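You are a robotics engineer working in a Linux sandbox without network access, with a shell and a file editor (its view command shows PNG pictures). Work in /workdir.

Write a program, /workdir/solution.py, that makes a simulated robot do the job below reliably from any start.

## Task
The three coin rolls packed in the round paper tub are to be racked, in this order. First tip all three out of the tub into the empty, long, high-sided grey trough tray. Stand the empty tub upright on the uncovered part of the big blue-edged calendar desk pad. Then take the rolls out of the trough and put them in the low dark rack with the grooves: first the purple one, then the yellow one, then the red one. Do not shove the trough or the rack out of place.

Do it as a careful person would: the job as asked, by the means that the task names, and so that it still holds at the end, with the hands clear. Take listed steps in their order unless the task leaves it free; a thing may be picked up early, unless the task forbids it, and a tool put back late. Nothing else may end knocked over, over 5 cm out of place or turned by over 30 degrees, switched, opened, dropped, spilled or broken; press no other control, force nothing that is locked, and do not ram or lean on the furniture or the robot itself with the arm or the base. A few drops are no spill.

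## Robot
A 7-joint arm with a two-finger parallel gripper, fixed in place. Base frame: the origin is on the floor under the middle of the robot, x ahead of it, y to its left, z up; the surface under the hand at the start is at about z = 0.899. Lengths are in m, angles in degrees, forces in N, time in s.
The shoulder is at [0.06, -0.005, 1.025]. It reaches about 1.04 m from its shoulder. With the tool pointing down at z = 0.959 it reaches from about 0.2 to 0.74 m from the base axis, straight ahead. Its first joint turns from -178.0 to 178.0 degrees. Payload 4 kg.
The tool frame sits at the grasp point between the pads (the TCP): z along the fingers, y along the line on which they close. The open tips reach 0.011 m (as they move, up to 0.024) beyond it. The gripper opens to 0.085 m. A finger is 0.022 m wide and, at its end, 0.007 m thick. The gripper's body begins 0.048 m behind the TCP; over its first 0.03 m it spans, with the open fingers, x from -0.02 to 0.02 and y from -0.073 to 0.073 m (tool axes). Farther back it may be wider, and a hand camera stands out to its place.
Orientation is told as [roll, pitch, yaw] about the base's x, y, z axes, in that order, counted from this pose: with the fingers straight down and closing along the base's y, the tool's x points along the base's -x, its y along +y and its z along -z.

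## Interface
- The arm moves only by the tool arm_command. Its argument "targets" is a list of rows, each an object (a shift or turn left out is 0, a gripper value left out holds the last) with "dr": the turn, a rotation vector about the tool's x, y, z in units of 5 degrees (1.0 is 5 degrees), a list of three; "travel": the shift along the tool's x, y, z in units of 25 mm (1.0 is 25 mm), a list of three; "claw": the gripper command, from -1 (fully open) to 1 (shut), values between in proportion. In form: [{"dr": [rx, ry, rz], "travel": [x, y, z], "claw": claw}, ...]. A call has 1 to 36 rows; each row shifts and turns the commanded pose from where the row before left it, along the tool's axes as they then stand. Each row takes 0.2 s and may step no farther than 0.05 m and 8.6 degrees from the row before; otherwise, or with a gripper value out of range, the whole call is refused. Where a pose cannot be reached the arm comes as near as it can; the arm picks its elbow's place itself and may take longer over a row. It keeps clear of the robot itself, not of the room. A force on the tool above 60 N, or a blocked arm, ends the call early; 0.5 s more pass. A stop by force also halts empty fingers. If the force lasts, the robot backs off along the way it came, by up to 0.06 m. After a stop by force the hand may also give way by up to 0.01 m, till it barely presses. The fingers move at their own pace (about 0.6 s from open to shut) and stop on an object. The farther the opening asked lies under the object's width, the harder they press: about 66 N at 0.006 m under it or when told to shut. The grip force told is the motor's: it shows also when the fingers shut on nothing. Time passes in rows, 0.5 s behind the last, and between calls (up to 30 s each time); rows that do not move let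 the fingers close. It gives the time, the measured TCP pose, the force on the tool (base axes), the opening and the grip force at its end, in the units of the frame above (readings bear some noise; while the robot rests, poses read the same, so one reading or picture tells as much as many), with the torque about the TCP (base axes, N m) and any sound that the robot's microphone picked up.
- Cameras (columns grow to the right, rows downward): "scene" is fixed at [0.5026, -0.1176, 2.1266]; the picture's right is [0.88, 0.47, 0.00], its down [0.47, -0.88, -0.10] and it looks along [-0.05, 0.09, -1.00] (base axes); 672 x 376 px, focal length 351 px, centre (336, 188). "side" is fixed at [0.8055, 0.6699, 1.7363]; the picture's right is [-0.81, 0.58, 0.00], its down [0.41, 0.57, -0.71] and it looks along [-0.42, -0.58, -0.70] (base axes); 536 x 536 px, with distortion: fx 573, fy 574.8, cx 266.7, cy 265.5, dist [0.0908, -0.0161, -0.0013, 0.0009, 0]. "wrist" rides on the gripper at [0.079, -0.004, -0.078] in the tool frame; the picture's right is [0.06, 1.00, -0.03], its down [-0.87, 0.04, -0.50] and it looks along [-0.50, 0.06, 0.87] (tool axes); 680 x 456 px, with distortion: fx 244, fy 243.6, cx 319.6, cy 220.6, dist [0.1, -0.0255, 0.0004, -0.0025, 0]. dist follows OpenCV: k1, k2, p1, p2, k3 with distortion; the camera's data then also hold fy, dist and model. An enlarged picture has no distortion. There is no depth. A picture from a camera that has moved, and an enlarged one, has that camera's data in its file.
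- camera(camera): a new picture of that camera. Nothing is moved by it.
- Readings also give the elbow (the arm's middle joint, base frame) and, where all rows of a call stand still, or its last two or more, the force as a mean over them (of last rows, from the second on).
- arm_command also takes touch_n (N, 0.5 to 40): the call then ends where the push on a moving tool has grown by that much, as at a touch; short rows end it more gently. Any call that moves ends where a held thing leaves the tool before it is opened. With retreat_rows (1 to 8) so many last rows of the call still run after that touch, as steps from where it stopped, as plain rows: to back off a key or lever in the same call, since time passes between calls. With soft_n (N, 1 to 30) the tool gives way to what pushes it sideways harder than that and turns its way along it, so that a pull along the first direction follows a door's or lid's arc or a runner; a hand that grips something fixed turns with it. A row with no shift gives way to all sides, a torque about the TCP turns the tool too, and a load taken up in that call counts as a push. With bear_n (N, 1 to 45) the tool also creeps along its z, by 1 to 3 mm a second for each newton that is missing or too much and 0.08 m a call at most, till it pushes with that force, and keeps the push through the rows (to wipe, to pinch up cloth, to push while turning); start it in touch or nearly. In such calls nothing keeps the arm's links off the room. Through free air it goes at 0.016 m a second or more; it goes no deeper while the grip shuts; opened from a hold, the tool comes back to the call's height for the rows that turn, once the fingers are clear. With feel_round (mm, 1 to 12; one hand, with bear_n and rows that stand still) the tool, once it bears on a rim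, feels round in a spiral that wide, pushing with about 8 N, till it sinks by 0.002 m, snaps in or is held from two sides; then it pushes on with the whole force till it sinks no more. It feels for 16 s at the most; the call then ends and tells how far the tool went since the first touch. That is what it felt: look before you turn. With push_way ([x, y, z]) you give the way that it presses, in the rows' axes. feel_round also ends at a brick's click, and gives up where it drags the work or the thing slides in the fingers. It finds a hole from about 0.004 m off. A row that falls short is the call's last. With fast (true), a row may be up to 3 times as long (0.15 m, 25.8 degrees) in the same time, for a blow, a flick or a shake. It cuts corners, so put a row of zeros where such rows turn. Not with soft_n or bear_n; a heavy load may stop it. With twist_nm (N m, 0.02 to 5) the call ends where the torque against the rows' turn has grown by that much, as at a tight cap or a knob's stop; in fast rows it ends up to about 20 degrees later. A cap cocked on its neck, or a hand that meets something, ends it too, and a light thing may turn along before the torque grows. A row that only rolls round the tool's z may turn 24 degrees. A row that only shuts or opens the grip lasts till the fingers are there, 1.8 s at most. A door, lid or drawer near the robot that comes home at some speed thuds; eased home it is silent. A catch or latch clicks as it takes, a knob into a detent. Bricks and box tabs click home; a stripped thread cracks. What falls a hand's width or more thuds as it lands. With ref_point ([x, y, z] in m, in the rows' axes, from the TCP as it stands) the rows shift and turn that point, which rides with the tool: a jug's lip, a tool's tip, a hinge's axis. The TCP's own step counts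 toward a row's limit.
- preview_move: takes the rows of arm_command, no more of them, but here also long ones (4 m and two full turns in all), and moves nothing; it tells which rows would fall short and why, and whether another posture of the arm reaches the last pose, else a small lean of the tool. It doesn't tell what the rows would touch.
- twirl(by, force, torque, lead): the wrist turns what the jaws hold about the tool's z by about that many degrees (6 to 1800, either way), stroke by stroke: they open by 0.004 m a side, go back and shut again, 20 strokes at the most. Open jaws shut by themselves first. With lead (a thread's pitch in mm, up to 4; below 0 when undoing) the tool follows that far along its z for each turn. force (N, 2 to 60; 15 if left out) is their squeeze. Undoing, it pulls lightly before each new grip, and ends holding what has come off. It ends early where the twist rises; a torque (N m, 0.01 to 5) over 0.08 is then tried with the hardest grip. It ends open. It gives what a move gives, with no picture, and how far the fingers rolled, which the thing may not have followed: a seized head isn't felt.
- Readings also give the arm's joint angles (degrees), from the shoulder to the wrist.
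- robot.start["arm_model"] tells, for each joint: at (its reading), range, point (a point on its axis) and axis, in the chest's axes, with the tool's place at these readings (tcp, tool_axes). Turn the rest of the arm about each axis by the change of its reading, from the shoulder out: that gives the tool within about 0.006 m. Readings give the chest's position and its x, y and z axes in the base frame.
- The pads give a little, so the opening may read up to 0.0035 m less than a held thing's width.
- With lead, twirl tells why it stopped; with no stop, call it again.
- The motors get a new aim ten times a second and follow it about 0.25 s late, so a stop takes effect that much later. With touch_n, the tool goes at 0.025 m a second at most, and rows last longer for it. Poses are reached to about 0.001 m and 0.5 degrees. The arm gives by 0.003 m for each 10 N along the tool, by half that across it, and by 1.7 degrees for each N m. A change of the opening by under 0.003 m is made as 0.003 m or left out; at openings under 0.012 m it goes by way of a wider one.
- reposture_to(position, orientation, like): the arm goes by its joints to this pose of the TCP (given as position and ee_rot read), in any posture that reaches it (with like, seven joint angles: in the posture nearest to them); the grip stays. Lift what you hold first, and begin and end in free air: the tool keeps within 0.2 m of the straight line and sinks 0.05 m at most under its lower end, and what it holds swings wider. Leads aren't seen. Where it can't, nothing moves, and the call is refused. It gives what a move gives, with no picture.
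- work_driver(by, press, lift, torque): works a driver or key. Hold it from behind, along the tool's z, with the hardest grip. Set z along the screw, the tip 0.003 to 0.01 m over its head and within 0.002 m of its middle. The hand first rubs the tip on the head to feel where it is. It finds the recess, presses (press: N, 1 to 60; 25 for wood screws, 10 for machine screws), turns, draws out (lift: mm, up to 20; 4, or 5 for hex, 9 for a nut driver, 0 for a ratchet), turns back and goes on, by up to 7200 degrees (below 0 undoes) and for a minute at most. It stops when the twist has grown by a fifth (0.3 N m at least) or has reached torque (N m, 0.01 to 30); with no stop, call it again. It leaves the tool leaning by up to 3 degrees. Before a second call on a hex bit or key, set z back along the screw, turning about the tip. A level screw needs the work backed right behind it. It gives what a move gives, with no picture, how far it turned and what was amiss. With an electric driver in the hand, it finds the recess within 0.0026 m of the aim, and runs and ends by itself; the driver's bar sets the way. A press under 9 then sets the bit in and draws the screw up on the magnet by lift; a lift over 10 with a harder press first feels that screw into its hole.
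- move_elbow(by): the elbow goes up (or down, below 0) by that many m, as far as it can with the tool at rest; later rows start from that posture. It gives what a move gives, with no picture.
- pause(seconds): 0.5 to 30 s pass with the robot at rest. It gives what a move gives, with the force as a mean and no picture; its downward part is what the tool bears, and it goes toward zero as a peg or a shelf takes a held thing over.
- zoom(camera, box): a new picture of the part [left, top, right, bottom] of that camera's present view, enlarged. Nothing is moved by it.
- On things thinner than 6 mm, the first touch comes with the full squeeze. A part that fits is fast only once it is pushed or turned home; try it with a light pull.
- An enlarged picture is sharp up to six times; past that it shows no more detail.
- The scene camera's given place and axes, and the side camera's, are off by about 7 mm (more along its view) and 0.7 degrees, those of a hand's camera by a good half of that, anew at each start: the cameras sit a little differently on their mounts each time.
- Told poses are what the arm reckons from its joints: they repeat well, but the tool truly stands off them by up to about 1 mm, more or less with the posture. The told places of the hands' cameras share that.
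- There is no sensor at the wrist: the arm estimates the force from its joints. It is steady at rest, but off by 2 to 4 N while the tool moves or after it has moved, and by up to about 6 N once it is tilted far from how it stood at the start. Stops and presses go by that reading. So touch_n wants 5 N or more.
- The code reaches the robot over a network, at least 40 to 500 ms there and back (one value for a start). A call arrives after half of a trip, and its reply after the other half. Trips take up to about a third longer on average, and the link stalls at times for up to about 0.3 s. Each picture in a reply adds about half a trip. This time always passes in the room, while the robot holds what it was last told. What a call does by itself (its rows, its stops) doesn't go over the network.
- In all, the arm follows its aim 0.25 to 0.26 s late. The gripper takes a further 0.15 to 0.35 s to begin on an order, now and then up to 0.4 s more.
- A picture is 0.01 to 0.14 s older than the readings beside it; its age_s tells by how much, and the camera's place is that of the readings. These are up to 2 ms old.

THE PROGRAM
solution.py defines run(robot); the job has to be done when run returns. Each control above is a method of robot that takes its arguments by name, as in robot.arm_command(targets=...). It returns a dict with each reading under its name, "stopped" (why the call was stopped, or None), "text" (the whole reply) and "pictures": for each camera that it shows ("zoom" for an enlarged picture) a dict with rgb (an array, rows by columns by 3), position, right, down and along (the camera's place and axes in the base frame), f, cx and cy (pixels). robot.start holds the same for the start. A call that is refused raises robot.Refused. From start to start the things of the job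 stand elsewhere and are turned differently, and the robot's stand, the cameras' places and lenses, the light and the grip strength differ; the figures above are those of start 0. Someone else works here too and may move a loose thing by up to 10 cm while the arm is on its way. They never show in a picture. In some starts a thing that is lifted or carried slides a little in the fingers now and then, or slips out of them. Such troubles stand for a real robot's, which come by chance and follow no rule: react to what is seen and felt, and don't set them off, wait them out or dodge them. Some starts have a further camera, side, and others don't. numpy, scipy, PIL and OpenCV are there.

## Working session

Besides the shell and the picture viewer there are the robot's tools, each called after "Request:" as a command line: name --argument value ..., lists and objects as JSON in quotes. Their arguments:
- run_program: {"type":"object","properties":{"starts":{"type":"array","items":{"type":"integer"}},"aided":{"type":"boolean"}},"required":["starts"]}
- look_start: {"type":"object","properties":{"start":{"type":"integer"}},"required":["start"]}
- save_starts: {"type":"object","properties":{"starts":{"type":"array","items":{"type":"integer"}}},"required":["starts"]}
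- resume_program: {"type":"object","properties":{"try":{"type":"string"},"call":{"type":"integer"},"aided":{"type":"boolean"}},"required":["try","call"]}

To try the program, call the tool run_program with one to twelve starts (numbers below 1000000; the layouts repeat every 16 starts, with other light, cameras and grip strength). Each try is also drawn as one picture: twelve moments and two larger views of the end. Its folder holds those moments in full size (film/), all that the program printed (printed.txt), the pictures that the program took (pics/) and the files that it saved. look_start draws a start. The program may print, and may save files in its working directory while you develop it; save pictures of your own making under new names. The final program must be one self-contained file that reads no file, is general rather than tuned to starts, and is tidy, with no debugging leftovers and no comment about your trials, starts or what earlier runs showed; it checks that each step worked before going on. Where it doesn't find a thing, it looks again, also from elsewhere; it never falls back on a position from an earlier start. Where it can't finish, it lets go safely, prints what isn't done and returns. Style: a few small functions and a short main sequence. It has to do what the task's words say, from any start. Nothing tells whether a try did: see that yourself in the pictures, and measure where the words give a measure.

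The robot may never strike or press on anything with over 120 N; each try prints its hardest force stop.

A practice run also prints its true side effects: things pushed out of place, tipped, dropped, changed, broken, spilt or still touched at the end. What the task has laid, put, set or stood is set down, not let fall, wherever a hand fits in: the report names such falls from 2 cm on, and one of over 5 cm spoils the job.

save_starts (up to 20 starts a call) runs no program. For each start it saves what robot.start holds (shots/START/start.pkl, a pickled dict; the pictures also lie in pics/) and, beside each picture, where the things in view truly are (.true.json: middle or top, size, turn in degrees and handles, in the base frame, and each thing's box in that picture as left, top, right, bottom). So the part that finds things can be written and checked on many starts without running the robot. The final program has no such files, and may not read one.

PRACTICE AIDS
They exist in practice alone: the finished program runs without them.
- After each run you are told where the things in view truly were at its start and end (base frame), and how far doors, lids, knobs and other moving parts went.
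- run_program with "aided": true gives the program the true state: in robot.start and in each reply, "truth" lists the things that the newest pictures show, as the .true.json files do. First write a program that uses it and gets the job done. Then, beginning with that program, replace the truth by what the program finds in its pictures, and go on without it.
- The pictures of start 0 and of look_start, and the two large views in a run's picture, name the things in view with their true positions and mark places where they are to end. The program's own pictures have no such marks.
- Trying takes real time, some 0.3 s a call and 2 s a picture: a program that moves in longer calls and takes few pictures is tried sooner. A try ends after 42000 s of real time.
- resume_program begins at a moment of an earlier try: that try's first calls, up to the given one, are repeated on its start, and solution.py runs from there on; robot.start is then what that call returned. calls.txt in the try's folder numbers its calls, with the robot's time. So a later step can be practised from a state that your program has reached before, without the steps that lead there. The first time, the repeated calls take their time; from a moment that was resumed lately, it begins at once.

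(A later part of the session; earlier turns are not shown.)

Request:
run_program --starts '[45,58,60,70,78,87]' --aided true

```text
start 45: the program ran to its end; ended at 153 s after 85 calls; force stops 0; side effects: none; picture: runs/070_start45/film.png
truly, at the start (base frame, m): paper tub middle [0.447, 0.193, 0.931], turned -99.0 degrees; narrow tray middle [0.439, -0.038, 0.921], turned 1.0 degrees; desk pad top [0.442, 0.385, 0.899], turned -87.0 degrees; two euro coin roll middle [0.464, 0.191, 0.913], turned 81.0 degrees; coin roll tray middle [0.444, -0.43, 0.905], turned 80.0 degrees; one euro coin roll middle [0.43, 0.196, 0.912], turned 77.0 degrees; five cent coin roll middle [0.445, 0.194, 0.928], turned -100.0 degrees; player card middle [0.581, -0.009, 0.944], turned -87.0 degrees; ok key middle [0.591, 0.108, 0.93], slid to -0.0 (shut 0.0, open 0.002); player card middle [0.617, -0.007, 0.944], turned -87.0 degrees; pay out key middle [0.588, 0.16, 0.93], slid to -0.0 (shut 0.0, open 0.002); plus ten key middle [0.629, 0.11, 0.93], slid to -0.0 (shut 0.0, open 0.002); plus five key middle [0.626, 0.162, 0.93], slid to -0.0 (shut 0.0, open 0.002); player card middle [0.653, -0.005, 0.944], turned -87.0 degrees; zero key middle [0.576, -0.116, 0.916], slid to -0.0 (shut 0.0, open 0.002); one key middle [0.601, -0.114, 0.916], slid to -0.0 (shut 0.0, open 0.002)
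truly, at the end (base frame, m): paper tub middle [0.429, 0.4, 0.934], turned -103.0 degrees; narrow tray middle [0.439, -0.04, 0.921], turned 1.0 degrees; desk pad top [0.443, 0.385, 0.899], turned -87.0 degrees; two euro coin roll middle [0.454, 0.069, 0.914], turned -7.0 degrees; coin roll tray middle [0.444, -0.43, 0.905], turned 80.0 degrees; one euro coin roll middle [0.45, -0.04, 0.913], turned -5.0 degrees; five cent coin roll middle [0.426, -0.167, 0.912], turned -179.0 degrees; desk pad middle [0.472, 0.562, 0.898], turned -87.0 degrees; mug middle [0.323, 0.643, 0.941], turned 132.0 degrees; tally sheet middle [0.292, 0.648, 0.9], its own corners [[0.234, 0.717, 0.9], [0.245, 0.57, 0.9], [0.35, 0.578, 0.9], [0.339, 0.725, 0.9]], 100% lying open; pay out key middle [0.588, 0.16, 0.93], slid to -0.0 (shut 0.0, open 0.002); plus five key middle [0.626, 0.162, 0.93], slid to -0.0 (shut 0.0, open 0.002); flat file middle [0.549, 0.65, 0.903], turned -90.0 degrees; cash form middle [0.551, 0.661, 0.905], its own corners [[0.402, 0.765, 0.905], [0.403, 0.555, 0.905], [0.7, 0.557, 0.904], [0.699, 0.767, 0.905]], 100% lying open; ok key middle [0.591, 0.108, 0.93], slid to -0.0 (shut 0.0, open 0.002); plus ten key middle [0.629, 0.11, 0.93], slid to -0.0 (shut 0.0, open 0.002)
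truly, parts that move: ok key slides from 0 (shut) to 2 (open) mm: -0 at the start, -0 to -0 on the way, -0 at the end; pay out key slides from 0 (shut) to 2 (open) mm: -0 at the start, -0 to -0 on the way, -0 at the end; plus ten key slides from 0 (shut) to 2 (open) mm: -0 at the start, -0 to -0 on the way, -0 at the end; plus five key slides from 0 (shut) to 2 (open) mm: -0 at the start, -0 to -0 on the way, -0 at the end; zero key slides from 0 (shut) to 2 (open) mm: -0 at the start, -0 to -0 on the way, -0 at the end; one key slides from 0 (shut) to 2 (open) mm: -0 at the start, -0 to -0 on the way, -0 at the end; comma key slides from 0 (shut) to 2 (open) mm: -0 at the start, -0 to -0 on the way, -0 at the end; equals key slides from 0 (shut) to 2 (open) mm: -0 at the start, -0 to -0 on the way, -0 at the end

start 58: the program ran to its end; ended at 166 s after 85 calls; force stops 0; side effects: none; picture: runs/070_start58/film.png
truly, at the start (base frame, m): paper tub middle [0.452, 0.166, 0.943], turned -73.0 degrees; narrow tray middle [0.393, -0.018, 0.933], turned 100.0 degrees; desk pad top [0.446, 0.344, 0.912], turned -85.0 degrees; two euro coin roll middle [0.465, 0.17, 0.925], turned 107.0 degrees; coin roll tray middle [0.486, -0.384, 0.918], turned -81.0 degrees; one euro coin roll middle [0.439, 0.162, 0.924], turned 107.0 degrees; five cent coin roll middle [0.45, 0.165, 0.944], turned -73.0 degrees; player card middle [0.598, -0.045, 0.956], turned -85.0 degrees; zero key middle [0.605, -0.149, 0.928], slid to -0.0 (shut 0.0, open 0.002); comma key middle [0.609, -0.177, 0.928], slid to -0.0 (shut 0.0, open 0.002); equals key middle [0.612, -0.204, 0.928], slid to -0.0 (shut 0.0, open 0.002); plus key middle [0.615, -0.232, 0.928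], slid to -0.0 (shut 0.0, open 0.002); one key middle [0.631, -0.146, 0.928], slid to -0.0 (shut 0.0, open 0.002); two key middle [0.635, -0.174, 0.928], slid to -0.0 (shut 0.0, open 0.002); player card middle [0.634, -0.042, 0.956], turned -85.0 degrees; three key middle [0.638, -0.201, 0.928], slid to -0.0 (shut 0.0, open 0.002)
truly, at the end (base frame, m): paper tub middle [0.462, 0.364, 0.946], turned -127.0 degrees; narrow tray middle [0.393, -0.019, 0.933], turned 100.0 degrees; desk pad top [0.446, 0.344, 0.912], turned -85.0 degrees; two euro coin roll middle [0.396, -0.052, 0.931], turned 2.0 degrees; coin roll tray middle [0.486, -0.384, 0.918], turned -81.0 degrees; one euro coin roll middle [0.404, -0.028, 0.925], turned -4.0 degrees; five cent coin roll middle [0.403, -0.076, 0.923], turned -170.0 degrees; desk pad middle [0.47, 0.522, 0.91], turned -85.0 degrees; mug middle [0.318, 0.598, 0.953], turned 134.0 degrees; tally sheet middle [0.286, 0.601, 0.912], its own corners [[0.226, 0.669, 0.912], [0.242, 0.522, 0.912], [0.347, 0.533, 0.912], [0.33, 0.681, 0.912]], 100% lying open; flat file middle [0.544, 0.612, 0.916], turned -88.0 degrees; cash form middle [0.545, 0.624, 0.917], its own corners [[0.392, 0.723, 0.917], [0.4, 0.513, 0.917], [0.697, 0.525, 0.917], [0.689, 0.734, 0.917]], 100% lying open; pay out key middle [0.599, 0.123, 0.942], slid to -0.0 (shut 0.0, open 0.002); plus five key middle [0.637, 0.127, 0.942], slid to -0.0 (shut 0.0, open 0.002); ok key middle [0.604, 0.072, 0.942], slid to -0.0 (shut 0.0, open 0.002); plus ten key middle [0.642, 0.075, 0.942], slid to -0.0 (shut 0.0, open 0.002)
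truly, parts that move: zero key slides from 0 (shut) to 2 (open) mm: -0 at the start, -0 to -0 on the way, -0 at the end; comma key slides from 0 (shut) to 2 (open) mm: -0 at the start, -0 to -0 on the way, -0 at the end; equals key slides from 0 (shut) to 2 (open) mm: -0 at the start, -0 to -0 on the way, -0 at the end; plus key slides from 0 (shut) to 2 (open) mm: -0 at the start, -0 to -0 on the way, -0 at the end; one key slides from 0 (shut) to 2 (open) mm: -0 at the start, -0 to -0 on the way, -0 at the end; two key slides from 0 (shut) to 2 (open) mm: -0 at the start, -0 to -0 on the way, -0 at the end; three key slides from 0 (shut) to 2 (open) mm: -0 at the start, -0 to -0 on the way, -0 at the end; pay out key slides from 0 (shut) to 2 (open) mm: -0 at the start, -0 to -0 on the way, -0 at the end

start 60: the program ran to its end; ended at 141 s after 82 calls; force stops 0; side effects: none; picture: runs/070_start60/film.png
truly, at the start (base frame, m): paper tub middle [0.495, 0.183, 0.935], turned -68.0 degrees; narrow tray middle [0.42, -0.083, 0.925], turned 91.0 degrees; desk pad top [0.482, 0.368, 0.903], turned -86.0 degrees; two euro coin roll middle [0.508, 0.189, 0.917], turned 112.0 degrees; coin roll tray middle [0.503, -0.555, 0.909], turned -75.0 degrees; one euro coin roll middle [0.479, 0.176, 0.916], turned 108.0 degrees; five cent coin roll middle [0.492, 0.173, 0.937], turned 129.0 degrees
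truly, at the end (base frame, m): paper tub middle [0.488, 0.39, 0.938], turned -131.0 degrees; narrow tray middle [0.419, -0.087, 0.925], turned 92.0 degrees; desk pad top [0.482, 0.368, 0.903], turned -86.0 degrees; two euro coin roll middle [0.412, -0.121, 0.917], turned 2.0 degrees; coin roll tray middle [0.503, -0.555, 0.909], turned -75.0 degrees; one euro coin roll middle [0.418, -0.031, 0.916], turned 2.0 degrees; five cent coin roll middle [0.417, -0.144, 0.915], turned 2.0 degrees; desk pad middle [0.511, 0.545, 0.902], turned -86.0 degrees; mug middle [0.362, 0.625, 0.945], turned 133.0 degrees; tally sheet middle [0.33, 0.63, 0.903], its own corners [[0.272, 0.699, 0.903], [0.284, 0.551, 0.903], [0.389, 0.56, 0.903], [0.376, 0.708, 0.903]], 100% lying open; flat file middle [0.588, 0.633, 0.907], turned -89.0 degrees; cash form middle [0.589, 0.645, 0.908], its own corners [[0.439, 0.748, 0.909], [0.442, 0.538, 0.908], [0.739, 0.541, 0.908], [0.736, 0.751, 0.909]], 100% lying open; pay out key middle [0.629, 0.143, 0.934], slid to -0.0 (shut 0.0, open 0.002); plus five key middle [0.667, 0.146, 0.934], slid to -0.0 (shut 0.0, open 0.002); ok key middle [0.633, 0.091, 0.933], slid to -0.0 (shut 0.0, open 0.002); plus ten key middle [0.671, 0.094, 0.933], slid to -0.0 (shut 0.0, open 0.002)
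truly, parts that move: pay out key slides from 0 (shut) to 2 (open) mm: -0 at the start, -0 to -0 on the way, -0 at the end; plus five key slides from 0 (shut) to 2 (open) mm: -0 at the start, -0 to -0 on the way, -0 at the end; ok key slides from 0 (shut) to 2 (open) mm: -0 at the start, -0 to -0 on the way, -0 at the end; plus ten key slides from 0 (shut) to 2 (open) mm: -0 at the start, -0 to -0 on the way, -0 at the end; zero key slides from 0 (shut) to 2 (open) mm: -0 at the start, -0 to -0 on the way, -0 at the end; comma key slides from 0 (shut) to 2 (open) mm: -0 at the start, -0 to -0 on the way, -0 at the end; one key slides from 0 (shut) to 2 (open) mm: -0 at the start, -0 to -0 on the way, -0 at the end; equals key slides from 0 (shut) to 2 (open) mm: -0 at the start, -0 to -0 on the way, -0 at the end

start 70: the program ran to its end; ended at 143 s after 82 calls; force stops 0; side effects: none; picture: runs/070_start70/film.png
truly, at the start (base frame, m): paper tub middle [0.524, 0.119, 0.935], turned -86.0 degrees; narrow tray middle [0.345, -0.193, 0.925], turned -16.0 degrees; desk pad top [0.54, 0.303, 0.903], turned -97.0 degrees; two euro coin roll middle [0.538, 0.12, 0.917], turned 94.0 degrees; coin roll tray middle [0.382, -0.561, 0.909], turned 98.0 degrees; one euro coin roll middle [0.511, 0.118, 0.916], turned 94.0 degrees; five cent coin roll middle [0.522, 0.119, 0.935], turned -86.0 degrees; player card middle [0.605, -0.11, 0.948], turned -97.0 degrees; zero key middle [0.561, -0.21, 0.92], slid to -0.0 (shut 0.0, open 0.002); player card middle [0.641, -0.115, 0.948], turned -97.0 degrees; comma key middle [0.558, -0.238, 0.92], slid to -0.0 (shut 0.0, open 0.002); ok key middle [0.636, 0.003, 0.934], slid to -0.0 (shut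 0.0, open 0.002); one key middle [0.587, -0.213, 0.92], slid to -0.0 (shut 0.0, open 0.002); equals key middle [0.556, -0.266, 0.92], slid to -0.0 (shut 0.0, open 0.002); two key middle [0.584, -0.241, 0.92], slid to -0.0 (shut 0.0, open 0.002); pay out key middle [0.643, 0.055, 0.934], slid to -0.0 (shut 0.0, open 0.002)
truly, at the end (base frame, m): paper tub middle [0.55, 0.326, 0.938], turned -135.0 degrees; narrow tray middle [0.345, -0.193, 0.925], turned -16.0 degrees; desk pad top [0.54, 0.303, 0.903], turned -97.0 degrees; two euro coin roll middle [0.322, -0.293, 0.918], turned -7.0 degrees; coin roll tray middle [0.382, -0.561, 0.909], turned 98.0 degrees; one euro coin roll middle [0.353, -0.182, 0.917], turned -17.0 degrees; five cent coin roll middle [0.34, -0.326, 0.915], turned 177.0 degrees; desk pad middle [0.601, 0.472, 0.902], turned -97.0 degrees; mug middle [0.469, 0.578, 0.945], turned 122.0 degrees; tally sheet middle [0.439, 0.588, 0.904], its own corners [[0.395, 0.667, 0.904], [0.379, 0.52, 0.904], [0.484, 0.509, 0.904], [0.499, 0.656, 0.904]], 100% lying open; flat file middle [0.693, 0.544, 0.907], turned -100.0 degrees; cash form middle [0.696, 0.555, 0.909], its own corners [[0.568, 0.684, 0.909], [0.532, 0.477, 0.909], [0.824, 0.426, 0.909], [0.861, 0.632, 0.909]], 100% lying open; pay out key middle [0.643, 0.055, 0.934], slid to -0.0 (shut 0.0, open 0.002); plus five key middle [0.68, 0.05, 0.934], slid to -0.0 (shut 0.0, open 0.002); ok key middle [0.636, 0.003, 0.934], slid to -0.0 (shut 0.0, open 0.002); plus ten key middle [0.674, -0.002, 0.934], slid to -0.0 (shut 0.0, open 0.002)
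truly, parts that move: zero key slides from 0 (shut) to 2 (open) mm: -0 at the start, -0 to -0 on the way, -0 at the end; comma key slides from 0 (shut) to 2 (open) mm: -0 at the start, -0 to -0 on the way, -0 at the end; ok key slides from 0 (shut) to 2 (open) mm: -0 at the start, -0 to -0 on the way, -0 at the end; one key slides from 0 (shut) to 2 (open) mm: -0 at the start, -0 to -0 on the way, -0 at the end; equals key slides from 0 (shut) to 2 (open) mm: -0 at the start, -0 to -0 on the way, -0 at the end; two key slides from 0 (shut) to 2 (open) mm: -0 at the start, -0 to -0 on the way, -0 at the end; pay out key slides from 0 (shut) to 2 (open) mm: -0 at the start, -0 to -0 on the way, -0 at the end; plus five key slides from 0 (shut) to 2 (open) mm: -0 at the start, -0 to -0 on the way, -0 at the end

start 78: the program ran to its end; ended at 124 s after 85 calls; force stops 0; side effects: none; picture: runs/070_start78/film.png
truly, at the start (base frame, m): paper tub middle [0.499, 0.083, 0.934], turned -85.0 degrees; narrow tray middle [0.394, -0.066, 0.924], turned 65.0 degrees; desk pad top [0.506, 0.265, 0.902], turned -96.0 degrees; two euro coin roll middle [0.513, 0.084, 0.916], turned 95.0 degrees; coin roll tray middle [0.321, -0.401, 0.908], turned 91.0 degrees; one euro coin roll middle [0.485, 0.081, 0.915], turned 95.0 degrees; five cent coin roll middle [0.497, 0.082, 0.934], turned -85.0 degrees; ok key middle [0.609, -0.033, 0.933], slid to -0.0 (shut 0.0, open 0.002); pay out key middle [0.614, 0.018, 0.933], slid to -0.0 (shut 0.0, open 0.002); player card middle [0.588, -0.158, 0.947], turned -93.0 degrees; plus ten key middle [0.646, -0.037, 0.933], slid to -0.0 (shut 0.0, open 0.002); plus five key middle [0.652, 0.015, 0.933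], slid to -0.0 (shut 0.0, open 0.002); player card middle [0.624, -0.16, 0.947], turned -93.0 degrees; player card middle [0.66, -0.162, 0.947], turned -93.0 degrees; card terminal middle [0.679, -0.014, 0.927], turned -96.0 degrees; zero key middle [0.557, -0.251, 0.919], slid to -0.0 (shut 0.0, open 0.002)
truly, at the end (base frame, m): paper tub middle [0.529, 0.302, 0.937], turned -126.0 degrees; narrow tray middle [0.391, -0.074, 0.924], turned 64.0 degrees; desk pad top [0.506, 0.265, 0.902], turned -96.0 degrees; two euro coin roll middle [0.412, -0.032, 0.917], turned -26.0 degrees; coin roll tray middle [0.321, -0.401, 0.908], turned 91.0 degrees; one euro coin roll middle [0.38, -0.107, 0.915], turned -26.0 degrees; five cent coin roll middle [0.368, -0.126, 0.914], turned 154.0 degrees; desk pad middle [0.564, 0.435, 0.901], turned -96.0 degrees; mug middle [0.43, 0.538, 0.944], turned 123.0 degrees; tally sheet middle [0.4, 0.548, 0.903], its own corners [[0.354, 0.626, 0.903], [0.341, 0.478, 0.903], [0.446, 0.47, 0.903], [0.458, 0.617, 0.903]], 100% lying open; flat file middle [0.654, 0.509, 0.906], turned -99.0 degrees; cash form middle [0.657, 0.52, 0.908], its own corners [[0.527, 0.646, 0.908], [0.494, 0.439, 0.908], [0.788, 0.393, 0.907], [0.82, 0.6, 0.908]], 100% lying open; pay out key middle [0.614, 0.018, 0.933], slid to -0.0 (shut 0.0, open 0.002); plus five key middle [0.652, 0.015, 0.933], slid to -0.0 (shut 0.0, open 0.002); ok key middle [0.609, -0.033, 0.933], slid to -0.0 (shut 0.0, open 0.002); instruction note middle [0.418, 0.678, 0.903], its own corners [[0.362, 0.728, 0.903], [0.353, 0.639, 0.903], [0.475, 0.627, 0.903], [0.484, 0.716, 0.903]], 100% lying open
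truly, parts that move: ok key slides from 0 (shut) to 2 (open) mm: -0 at the start, -0 to -0 on the way, -0 at the end; pay out key slides from 0 (shut) to 2 (open) mm: -0 at the start, -0 to -0 on the way, -0 at the end; plus ten key slides from 0 (shut) to 2 (open) mm: -0 at the start, -0 to -0 on the way, -0 at the end; plus five key slides from 0 (shut) to 2 (open) mm: -0 at the start, -0 to -0 on the way, -0 at the end; zero key slides from 0 (shut) to 2 (open) mm: -0 at the start, -0 to -0 on the way, -0 at the end; comma key slides from 0 (shut) to 2 (open) mm: -0 at the start, -0 to -0 on the way, -0 at the end; one key slides from 0 (shut) to 2 (open) mm: -0 at the start, -0 to -0 on the way, -0 at the end; equals key slides from 0 (shut) to 2 (open) mm: -0 at the start, -0 to -0 on the way, -0 at the end

start 87: the program ran to its end; ended at 126 s after 82 calls; force stops 0; side effects: none; picture: runs/070_start87/film.png
truly, at the start (base frame, m): paper tub middle [0.477, 0.179, 0.929], turned -84.0 degrees; narrow tray middle [0.393, -0.056, 0.919], turned 8.0 degrees; desk pad top [0.452, 0.367, 0.898], turned -83.0 degrees; two euro coin roll middle [0.491, 0.181, 0.911], turned 95.0 degrees; coin roll tray middle [0.511, -0.576, 0.904], turned -85.0 degrees; one euro coin roll middle [0.461, 0.176, 0.91], turned 95.0 degrees; five cent coin roll middle [0.474, 0.179, 0.929], turned -85.0 degrees; player card middle [0.57, -0.027, 0.942], turned -77.0 degrees; player card middle [0.605, -0.019, 0.942], turned -77.0 degrees; player card middle [0.64, -0.011, 0.942], turned -77.0 degrees; ok key middle [0.615, 0.098, 0.928], slid to -0.0 (shut 0.0, open 0.002); zero key middle [0.589, -0.126, 0.914], slid to -0.0 (shut 0.0, open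 0.002); pay out key middle [0.609, 0.15, 0.928], slid to -0.0 (shut 0.0, open 0.002); card rack middle [0.638, -0.011, 0.908], turned -77.0 degrees; comma key middle [0.594, -0.154, 0.914], slid to -0.0 (shut 0.0, open 0.002); player card middle [0.675, -0.003, 0.942], turned -77.0 degrees
truly, at the end (base frame, m): paper tub middle [0.471, 0.395, 0.932], turned -124.0 degrees; narrow tray middle [0.394, -0.059, 0.919], turned 8.0 degrees; desk pad top [0.452, 0.367, 0.898], turned -83.0 degrees; two euro coin roll middle [0.415, -0.161, 0.912], turned 8.0 degrees; coin roll tray middle [0.511, -0.576, 0.904], turned -85.0 degrees; one euro coin roll middle [0.391, -0.033, 0.911], turned 9.0 degrees; five cent coin roll middle [0.413, -0.191, 0.91], turned -172.0 degrees; desk pad middle [0.472, 0.546, 0.896], turned -83.0 degrees; mug middle [0.319, 0.618, 0.939], turned 136.0 degrees; tally sheet middle [0.287, 0.621, 0.898], its own corners [[0.226, 0.688, 0.898], [0.245, 0.541, 0.898], [0.349, 0.555, 0.898], [0.33, 0.702, 0.898]], 100% lying open; flat file middle [0.544, 0.637, 0.902], turned -87.0 degrees; cash form middle [0.545, 0.649, 0.903], its own corners [[0.39, 0.745, 0.903], [0.403, 0.535, 0.903], [0.699, 0.553, 0.903], [0.687, 0.763, 0.903]], 100% lying open; pay out key middle [0.609, 0.15, 0.928], slid to -0.0 (shut 0.0, open 0.002); plus five key middle [0.647, 0.154, 0.928], slid to -0.0 (shut 0.0, open 0.002); ok key middle [0.615, 0.098, 0.928], slid to -0.0 (shut 0.0, open 0.002); plus ten key middle [0.653, 0.103, 0.928], slid to -0.0 (shut 0.0, open 0.002)
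truly, parts that move: ok key slides from 0 (shut) to 2 (open) mm: -0 at the start, -0 to -0 on the way, -0 at the end; zero key slides from 0 (shut) to 2 (open) mm: -0 at the start, -0 to -0 on the way, -0 at the end; pay out key slides from 0 (shut) to 2 (open) mm: -0 at the start, -0 to -0 on the way, -0 at the end; comma key slides from 0 (shut) to 2 (open) mm: -0 at the start, -0 to -0 on the way, -0 at the end; plus five key slides from 0 (shut) to 2 (open) mm: -0 at the start, -0 to -0 on the way, -0 at the end; plus ten key slides from 0 (shut) to 2 (open) mm: -0 at the start, -0 to -0 on the way, -0 at the end; one key slides from 0 (shut) to 2 (open) mm: -0 at the start, -0 to -0 on the way, -0 at the end; equals key slides from 0 (shut) to 2 (open) mm: -0 at the start, -0 to -0 on the way, -0 at the end
```

```bash
cd /workdir && python dev/sm.py 070 | cut -c1-220; for s in 70 78; do grep -A200 -m1 "tub in hand" runs/070_start$s/log.txt | grep -v "tub in hand" | grep "#" | head -32 | sed 's/, /,/g' | cut -c1-190; done
```

```text
== 070_start45
152.1 real 199 grip 26 tilts 0 15 15 28 29 42 41 60 60 71 71 81 81 98 113 113 113 60 60 13 13 13 13 12 refused 1 previews 1 {'trough': (2.1, 0.99), 'tub': (0.9, 0.95)}
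== 070_start58
165.0 real 215 grip 82 tilts 1 1 1 18 19 38 38 58 58 70 70 80 80 98 113 113 113 58 58 2 2 2 2 2 refused 1 previews 1 {'trough': (0.5, 0.99), 'tub': (0.9, 1.0)}
== 070_start60
105.3     moved trough [0.42, -0.083, 0.925] -> [0.419, -0.087, 0.925] yaw 92.0 tilt 0
141.2 real 176 grip 78 tilts 1 1 4 19 19 39 39 59 59 70 71 80 80 98 113 113 113 58 59 8 8 8 8 8 refused 0 previews 1 {'trough': (0.9, 1.0), 'tub': (1.4, 1.0)}
== 070_start70
142.9 real 194 grip 58 tilts 1 1 1 19 19 39 39 58 59 70 70 81 80 98 113 113 113 58 58 1 2 3 3 3 refused 0 previews 1 {'trough': (1.5, 0.99), 'tub': (0.8, 1.0)}
== 070_start78
 88.4     moved trough [0.394, -0.066, 0.924] -> [0.391, -0.074, 0.924] yaw 64.0 tilt 0
123.7 real 169 grip 53 tilts 0 3 3 20 20 39 39 59 59 71 71 81 81 99 114 114 114 59 60 7 7 7 7 7 refused 1 previews 1 {'trough': (1.6, 1.0), 'tub': (1.3, 1.0)}
== 070_start87
 76.7     moved red [0.383, 0.015, 1.018] -> [0.384, 0.007, 1.014] yaw -172.0 tilt 152
125.8 real 180 grip 28 tilts 0 1 0 20 20 39 39 59 59 70 70 80 80 98 113 113 113 58 58 2 2 2 2 2 refused 0 previews 1 {'trough': (0.9, 0.93), 'tub': (0.8, 0.93)}
 66.6   #45 arm_co 1 [0.4751,0.1118,0.9659] q [-19,22,-13,106,-35,57,123] w 0.0061 g 58 F [-0.6,-1.8,1.9] elbow 1.42 
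 72.2   #46 arm_co 20 [0.5336,0.1664,1.0208] q [57,18,26,102,30,47,-65] w 0.0061 g 56 F [0.0,0.4,-4.8] elbow 1.42 
 72.2   #47 picture 9 wrist
 76.1   #48 arm_co 14 [0.377,-0.0755,1.0648] q [50,-25,30,128,45,56,-54] w 0.0061 g 57 F [0.4,0.7,-5.3] elbow 1.41 
 76.1   #49 picture 10 wrist
 76.1   #50 picture 11 wrist
 78.6   #51 arm_co 5 [0.3754,-0.0792,1.0773] q [53,-39,40,127,38,52,-47] w 0.0061 g 57 F [-0.1,-0.5,-6.0] elbow 1.35 
 81.9   #52 move_e 0 [0.376,-0.0788,1.0765] q [-11,-20,14,126,-17,43,15] w 0.0061 g 57 F [-0.8,-0.3,-5.3] elbow 1.42 
 83.8   #53 arm_co 5 [0.3711,-0.0947,1.08] q [0,-16,46,127,-39,54,41] w 0.0061 g 57 F [-1.3,-2.4,-5.3] elbow 1.43 
 85.3   #54 move_e 0 [0.3716,-0.0947,1.0798] q [-15,-13,36,127,-44,59,47] w 0.0061 g 57 F [-0.4,-1.4,-6.7] elbow 1.44 
 86.8   #55 arm_co 4 [0.3639,-0.1203,1.0701] q [-25,10,56,127,-58,90,74] w 0.0061 g 57 F [-0.9,-1.9,-5.9] elbow 1.44 
 87.8   #56 move_e 0 [0.3643,-0.1194,1.071] q [-25,10,55,127,-58,91,74] w 0.0061 g 57 F [0.6,-1.9,-5.3] elbow 1.44 
 89.3   #57 arm_co 3 [0.3587,-0.1373,1.0498] q [-38,26,52,127,-60,106,85] w 0.0061 g 57 F [-0.1,-1.5,-5.6] elbow 1.40 
 91.0   #58 move_e 0 [0.3589,-0.1373,1.0497] q [-54,22,30,126,-60,96,80] w 0.0061 g 58 F [0.1,-1.6,-5.9] elbow 1.41 
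 92.7   #59 arm_co 3 [0.3541,-0.1542,1.0296] q [-60,34,27,124,-60,103,85] w 0.0061 g 57 F [-0.1,-2.3,-6.1] elbow 1.37 
 94.1   #60 move_e 0 [0.3546,-0.1539,1.0297] q [-69,32,15,124,-59,97,81] w 0.0061 g 57 F [0.8,-2.2,-6.6] elbow 1.38 
102.0   #61 arm_co 36 [0.3528,-0.1594,1.0367] q [-75,44,9,123,-60,105,80] w 0.0061 g 58 F [0.1,-1.5,-4.2] elbow 1.33 
109.4   #62 arm_co 33 [0.3521,-0.1599,1.0939] q [-88,46,-11,124,-62,103,66] w 0.0061 g 57 F [0.5,-1.9,-1.8] elbow 1.32 
110.5   #63 arm_co 2 [0.3524,-0.1596,1.1337] q [-92,40,-16,124,-65,104,59] w 0.0061 g 57 F [0.7,-1.8,-2.3] elbow 1.35 
111.9   #64 move_e 0 [0.3524,-0.1594,1.1336] q [-84,39,-5,124,-65,110,62] w 0.0061 g 57 F [1.1,-2.1,-2.3] elbow 1.35 
114.2   #65 arm_co 8 [0.3638,-0.1185,1.1104] q [-80,3,-7,121,-55,85,60] w 0.0061 g 57 F [0.5,-2.4,0.3] elbow 1.44 
115.2   #66 move_e 0 [0.3639,-0.1187,1.1104] q [-80,4,-7,121,-55,86,60] w 0.0061 g 57 F [0.6,-2.6,0.2] elbow 1.44 
118.2   #67 arm_co 9 [0.3771,-0.0743,1.0641] q [-84,-35,-40,126,-40,52,45] w 0.0061 g 57 F [-0.4,0.5,0.0] elbow 1.37 
119.2   #68 move_e 0 [0.3766,-0.0745,1.0639] q [-84,-35,-41,126,-40,53,45] w 0.0061 g 57 F [-0.6,-0.2,-0.1] elbow 1.37 
119.2   #69 picture 12 wrist
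119.2   #70 picture 13 scene
123.8   #71 arm_co 15 [0.5116,0.3577,1.0232] q [-92,-50,-84,98,-75,66,63] w 0.0056 g 56 F [-0.2,-2.2,0.0] elbow 1.29 
124.8   #72 arm_co 1 [0.5116,0.3573,1.0233] q [-92,-50,-84,98,-75,66,63] w 0.0056 g 56 F [-0.5,-2.0,0.1] elbow 1.29 
128.2   #73 arm_co 6 [0.5123,0.357,0.9693] q [-93,-53,-89,104,-81,61,69] w 0.0056 g 57 F [-0.2,-1.2,1.2] elbow 1.27 STOP stopped in row 6: the force on the tool changed by as much as was ask
129.3   #74 arm_co 1 [0.5123,0.3571,0.9693] q [-93,-53,-89,104,-81,61,69] w 0.0168 g 0 F [0.1,-1.0,0.3] elbow 1.27 
130.6   #75 arm_co 3 [0.5115,0.3571,1.0115] q [-92,-50,-86,100,-76,64,64] w 0.0168 g 0 F [-0.2,-1.8,-1.3] elbow 1.29 
130.6   #76 preview  row 3 (row 3: joint 3,6 at its end (1 is at the shoulder); short by 0.009 m and 8.0 degrees; no clear posture r
 59.0   #45 arm_co 1 [0.4494,0.0783,0.9626] q [-16,17,-10,110,-27,56,119] w 0.0059 g 53 F [-0.6,0.1,-0.9] elbow 1.43 
 63.8   #46 arm_co 20 [0.511,0.1292,1.0178] q [44,14,18,102,21,52,-52] w 0.0056 g 52 F [0.5,0.8,-5.5] elbow 1.43 
 63.8   #47 picture 9 wrist
 66.2   #48 arm_co 8 [0.4109,0.0344,1.0629] q [42,-6,17,115,26,59,-48] w 0.0056 g 53 F [1.0,0.6,-5.2] elbow 1.44 
 66.2   #49 picture 10 wrist
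 66.2   #50 picture 11 wrist
 67.8   #51 arm_co 4 [0.4102,0.0303,1.0754] q [44,-16,32,119,11,49,-33] w 0.0056 g 53 F [0.3,1.8,-8.3] elbow 1.43 
 69.4   #52 move_e 0 [0.4106,0.03,1.0759] q [22,-14,17,118,1,48,-22] w 0.0056 g 53 F [-0.4,0.3,-7.0] elbow 1.43 
 71.0   #53 arm_co 5 [0.4059,0.0146,1.0787] q [32,-19,45,124,-24,45,6] w 0.0056 g 53 F [-2.0,1.4,-7.7] elbow 1.43 
 72.2   #54 move_e 0 [0.4059,0.0142,1.0783] q [22,-16,39,124,-30,47,13] w 0.0056 g 53 F [-2.4,1.0,-7.1] elbow 1.43 
 74.1   #55 arm_co 4 [0.3995,-0.011,1.0687] q [49,-6,98,130,-56,69,53] w 0.0056 g 53 F [-0.2,-0.6,-6.7] elbow 1.44 
 75.0   #56 move_e 0 [0.3994,-0.0107,1.0687] q [49,-5,98,130,-56,70,53] w 0.0056 g 52 F [-0.4,-0.6,-7.2] elbow 1.44 
 76.1   #57 arm_co 3 [0.3947,-0.0288,1.062] q [65,-27,110,132,-50,59,50] w 0.0056 g 53 F [-0.9,-1.1,-6.8] elbow 1.40 
 77.8   #58 move_e 0 [0.3949,-0.029,1.0621] q [80,-17,135,131,-56,72,60] w 0.0056 g 53 F [-2.5,0.2,-7.9] elbow 1.43 
 79.0   #59 arm_co 3 [0.391,-0.0447,1.0554] q [80,-30,137,131,-54,71,62] w 0.0056 g 52 F [-1.5,1.1,-7.0] elbow 1.39 
 80.6   #60 move_e 0 [0.3908,-0.0448,1.0555] q [97,-25,160,130,-57,82,69] w 0.0056 g 53 F [-1.4,0.2,-6.8] elbow 1.41 
 88.4   #61 arm_co 36 [0.3841,-0.0671,1.0446] q [88,-47,150,129,-55,80,70] w 0.0056 g 52 F [-2.0,-0.7,-1.4] elbow 1.32 
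 95.3   #62 arm_co 32 [0.3788,-0.0854,1.096] q [85,-52,148,128,-58,88,65] w 0.0053 g 52 F [-2.5,-1.5,-4.5] elbow 1.29 
 96.3   #63 arm_co 2 [0.3786,-0.0857,1.1351] q [84,-45,146,128,-61,92,60] w 0.0053 g 52 F [-1.2,-2.2,-4.7] elbow 1.33 
 98.1   #64 move_e 0 [0.3788,-0.0855,1.135] q [104,-39,174,128,-62,110,68] w 0.0053 g 52 F [-1.8,-2.0,-1.5] elbow 1.35 
100.3   #65 arm_co 8 [0.399,-0.0106,1.1082] q [88,4,146,125,-56,84,52] w 0.0053 g 52 F [-1.7,-1.1,-1.2] elbow 1.45 
101.2   #66 move_e 0 [0.3986,-0.0108,1.1082] q [88,3,146,125,-56,84,52] w 0.0053 g 52 F [-1.1,-0.9,-0.8] elbow 1.45 
103.7   #67 arm_co 9 [0.4102,0.0353,1.0627] q [90,49,131,116,-43,75,34] w 0.0053 g 52 F [0.4,-1.9,-1.0] elbow 1.30 
105.4   #68 move_e 0 [0.41,0.0352,1.0627] q [106,33,124,116,-25,60,12] w 0.0053 g 52 F [0.2,-1.0,-0.7] elbow 1.37 
105.4   #69 picture 12 wrist
105.4   #70 picture 13 scene
108.4   #71 arm_co 10 [0.4857,0.3285,1.0217] q [91,32,78,99,-43,54,42] w 0.0053 g 52 F [-1.5,1.1,-1.2] elbow 1.38 
109.2   #72 arm_co 1 [0.4858,0.328,1.0214] q [91,32,78,99,-43,53,42] w 0.0053 g 52 F [-1.7,0.8,-1.0] elbow 1.38 
112.2   #73 arm_co 6 [0.4863,0.3272,0.9711] q [88,34,73,104,-49,46,47] w 0.0053 g 52 F [-0.7,-0.1,-0.3] elbow 1.37 STOP stopped in row 6: the force on the tool changed by as much as was aske
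113.4   #74 arm_co 1 [0.4862,0.3275,0.971] q [88,34,73,104,-49,46,47] w 0.0161 g 0 F [-0.6,0.2,-1.3] elbow 1.37 
114.4   #75 arm_co 2 [0.4854,0.3277,1.0086] q [90,32,77,100,-44,51,43] w 0.0161 g 0 F [-0.3,-0.6,-3.1] elbow 1.38 
115.9   #77 arm_co 4 [0.4859,0.3266,1.1205] q [93,28,84,85,-36,68,35] w 0.0161 g 0 F [0.7,0.8,-3.2] elbow 1.39 
```

```bash
cd /workdir && for d in runs/070_*; do echo $d $(grep -o "elbow [0-9.]*" $d/log.txt | sort | head -1) $(grep refused $d/log.txt | cut -c1-140); done; cp dev/main.py dev/main_v15.py; cp dev/main.py solution.py; python -m pyflakes solution.py 2>/dev/null; awk 'length>120' solution.py | head; cat dev/ends.py
```

```text
runs/070_start45 elbow 1.20 141.2 #78 refused reposture_to it found no way there; nothing moved
runs/070_start58 elbow 1.32 156.8 #78 refused reposture_to it found no way there; nothing moved
runs/070_start60 elbow 1.24
runs/070_start70 elbow 1.27
runs/070_start78 elbow 1.29 115.9 #78 refused reposture_to it found no way there; nothing moved
runs/070_start87 elbow 1.31
import glob,cv2,sys,numpy as np
ims=[]
for d in sorted(glob.glob(f'/workdir/runs/{sys.argv[1]}*')):
    print(d.split('/')[-1],open(d+'/printed.txt').read().strip().replace('\n',' | '))
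    f=cv2.imread(d+'/film.png')
    a=cv2.resize(cv2.imread(sorted(glob.glob(d+'/film/*'))[-1]),(400,225)); b=cv2.imread(sorted(glob.glob(d+'/pics/*wrist.png'))[-1])
    cv2.putText(a,d.split('start')[-1],(5,20),0,.7,(0,255,255),2)
    ims+=[cv2.resize(i,(260,150)) for i in (a,b)]
while len(ims)%6: ims.append(np.zeros_like(ims[0]))
cv2.imwrite('/tmp/m.png',np.vstack([np.hstack(ims[i:i+6]) for i in range(0,len(ims),6)]))
```

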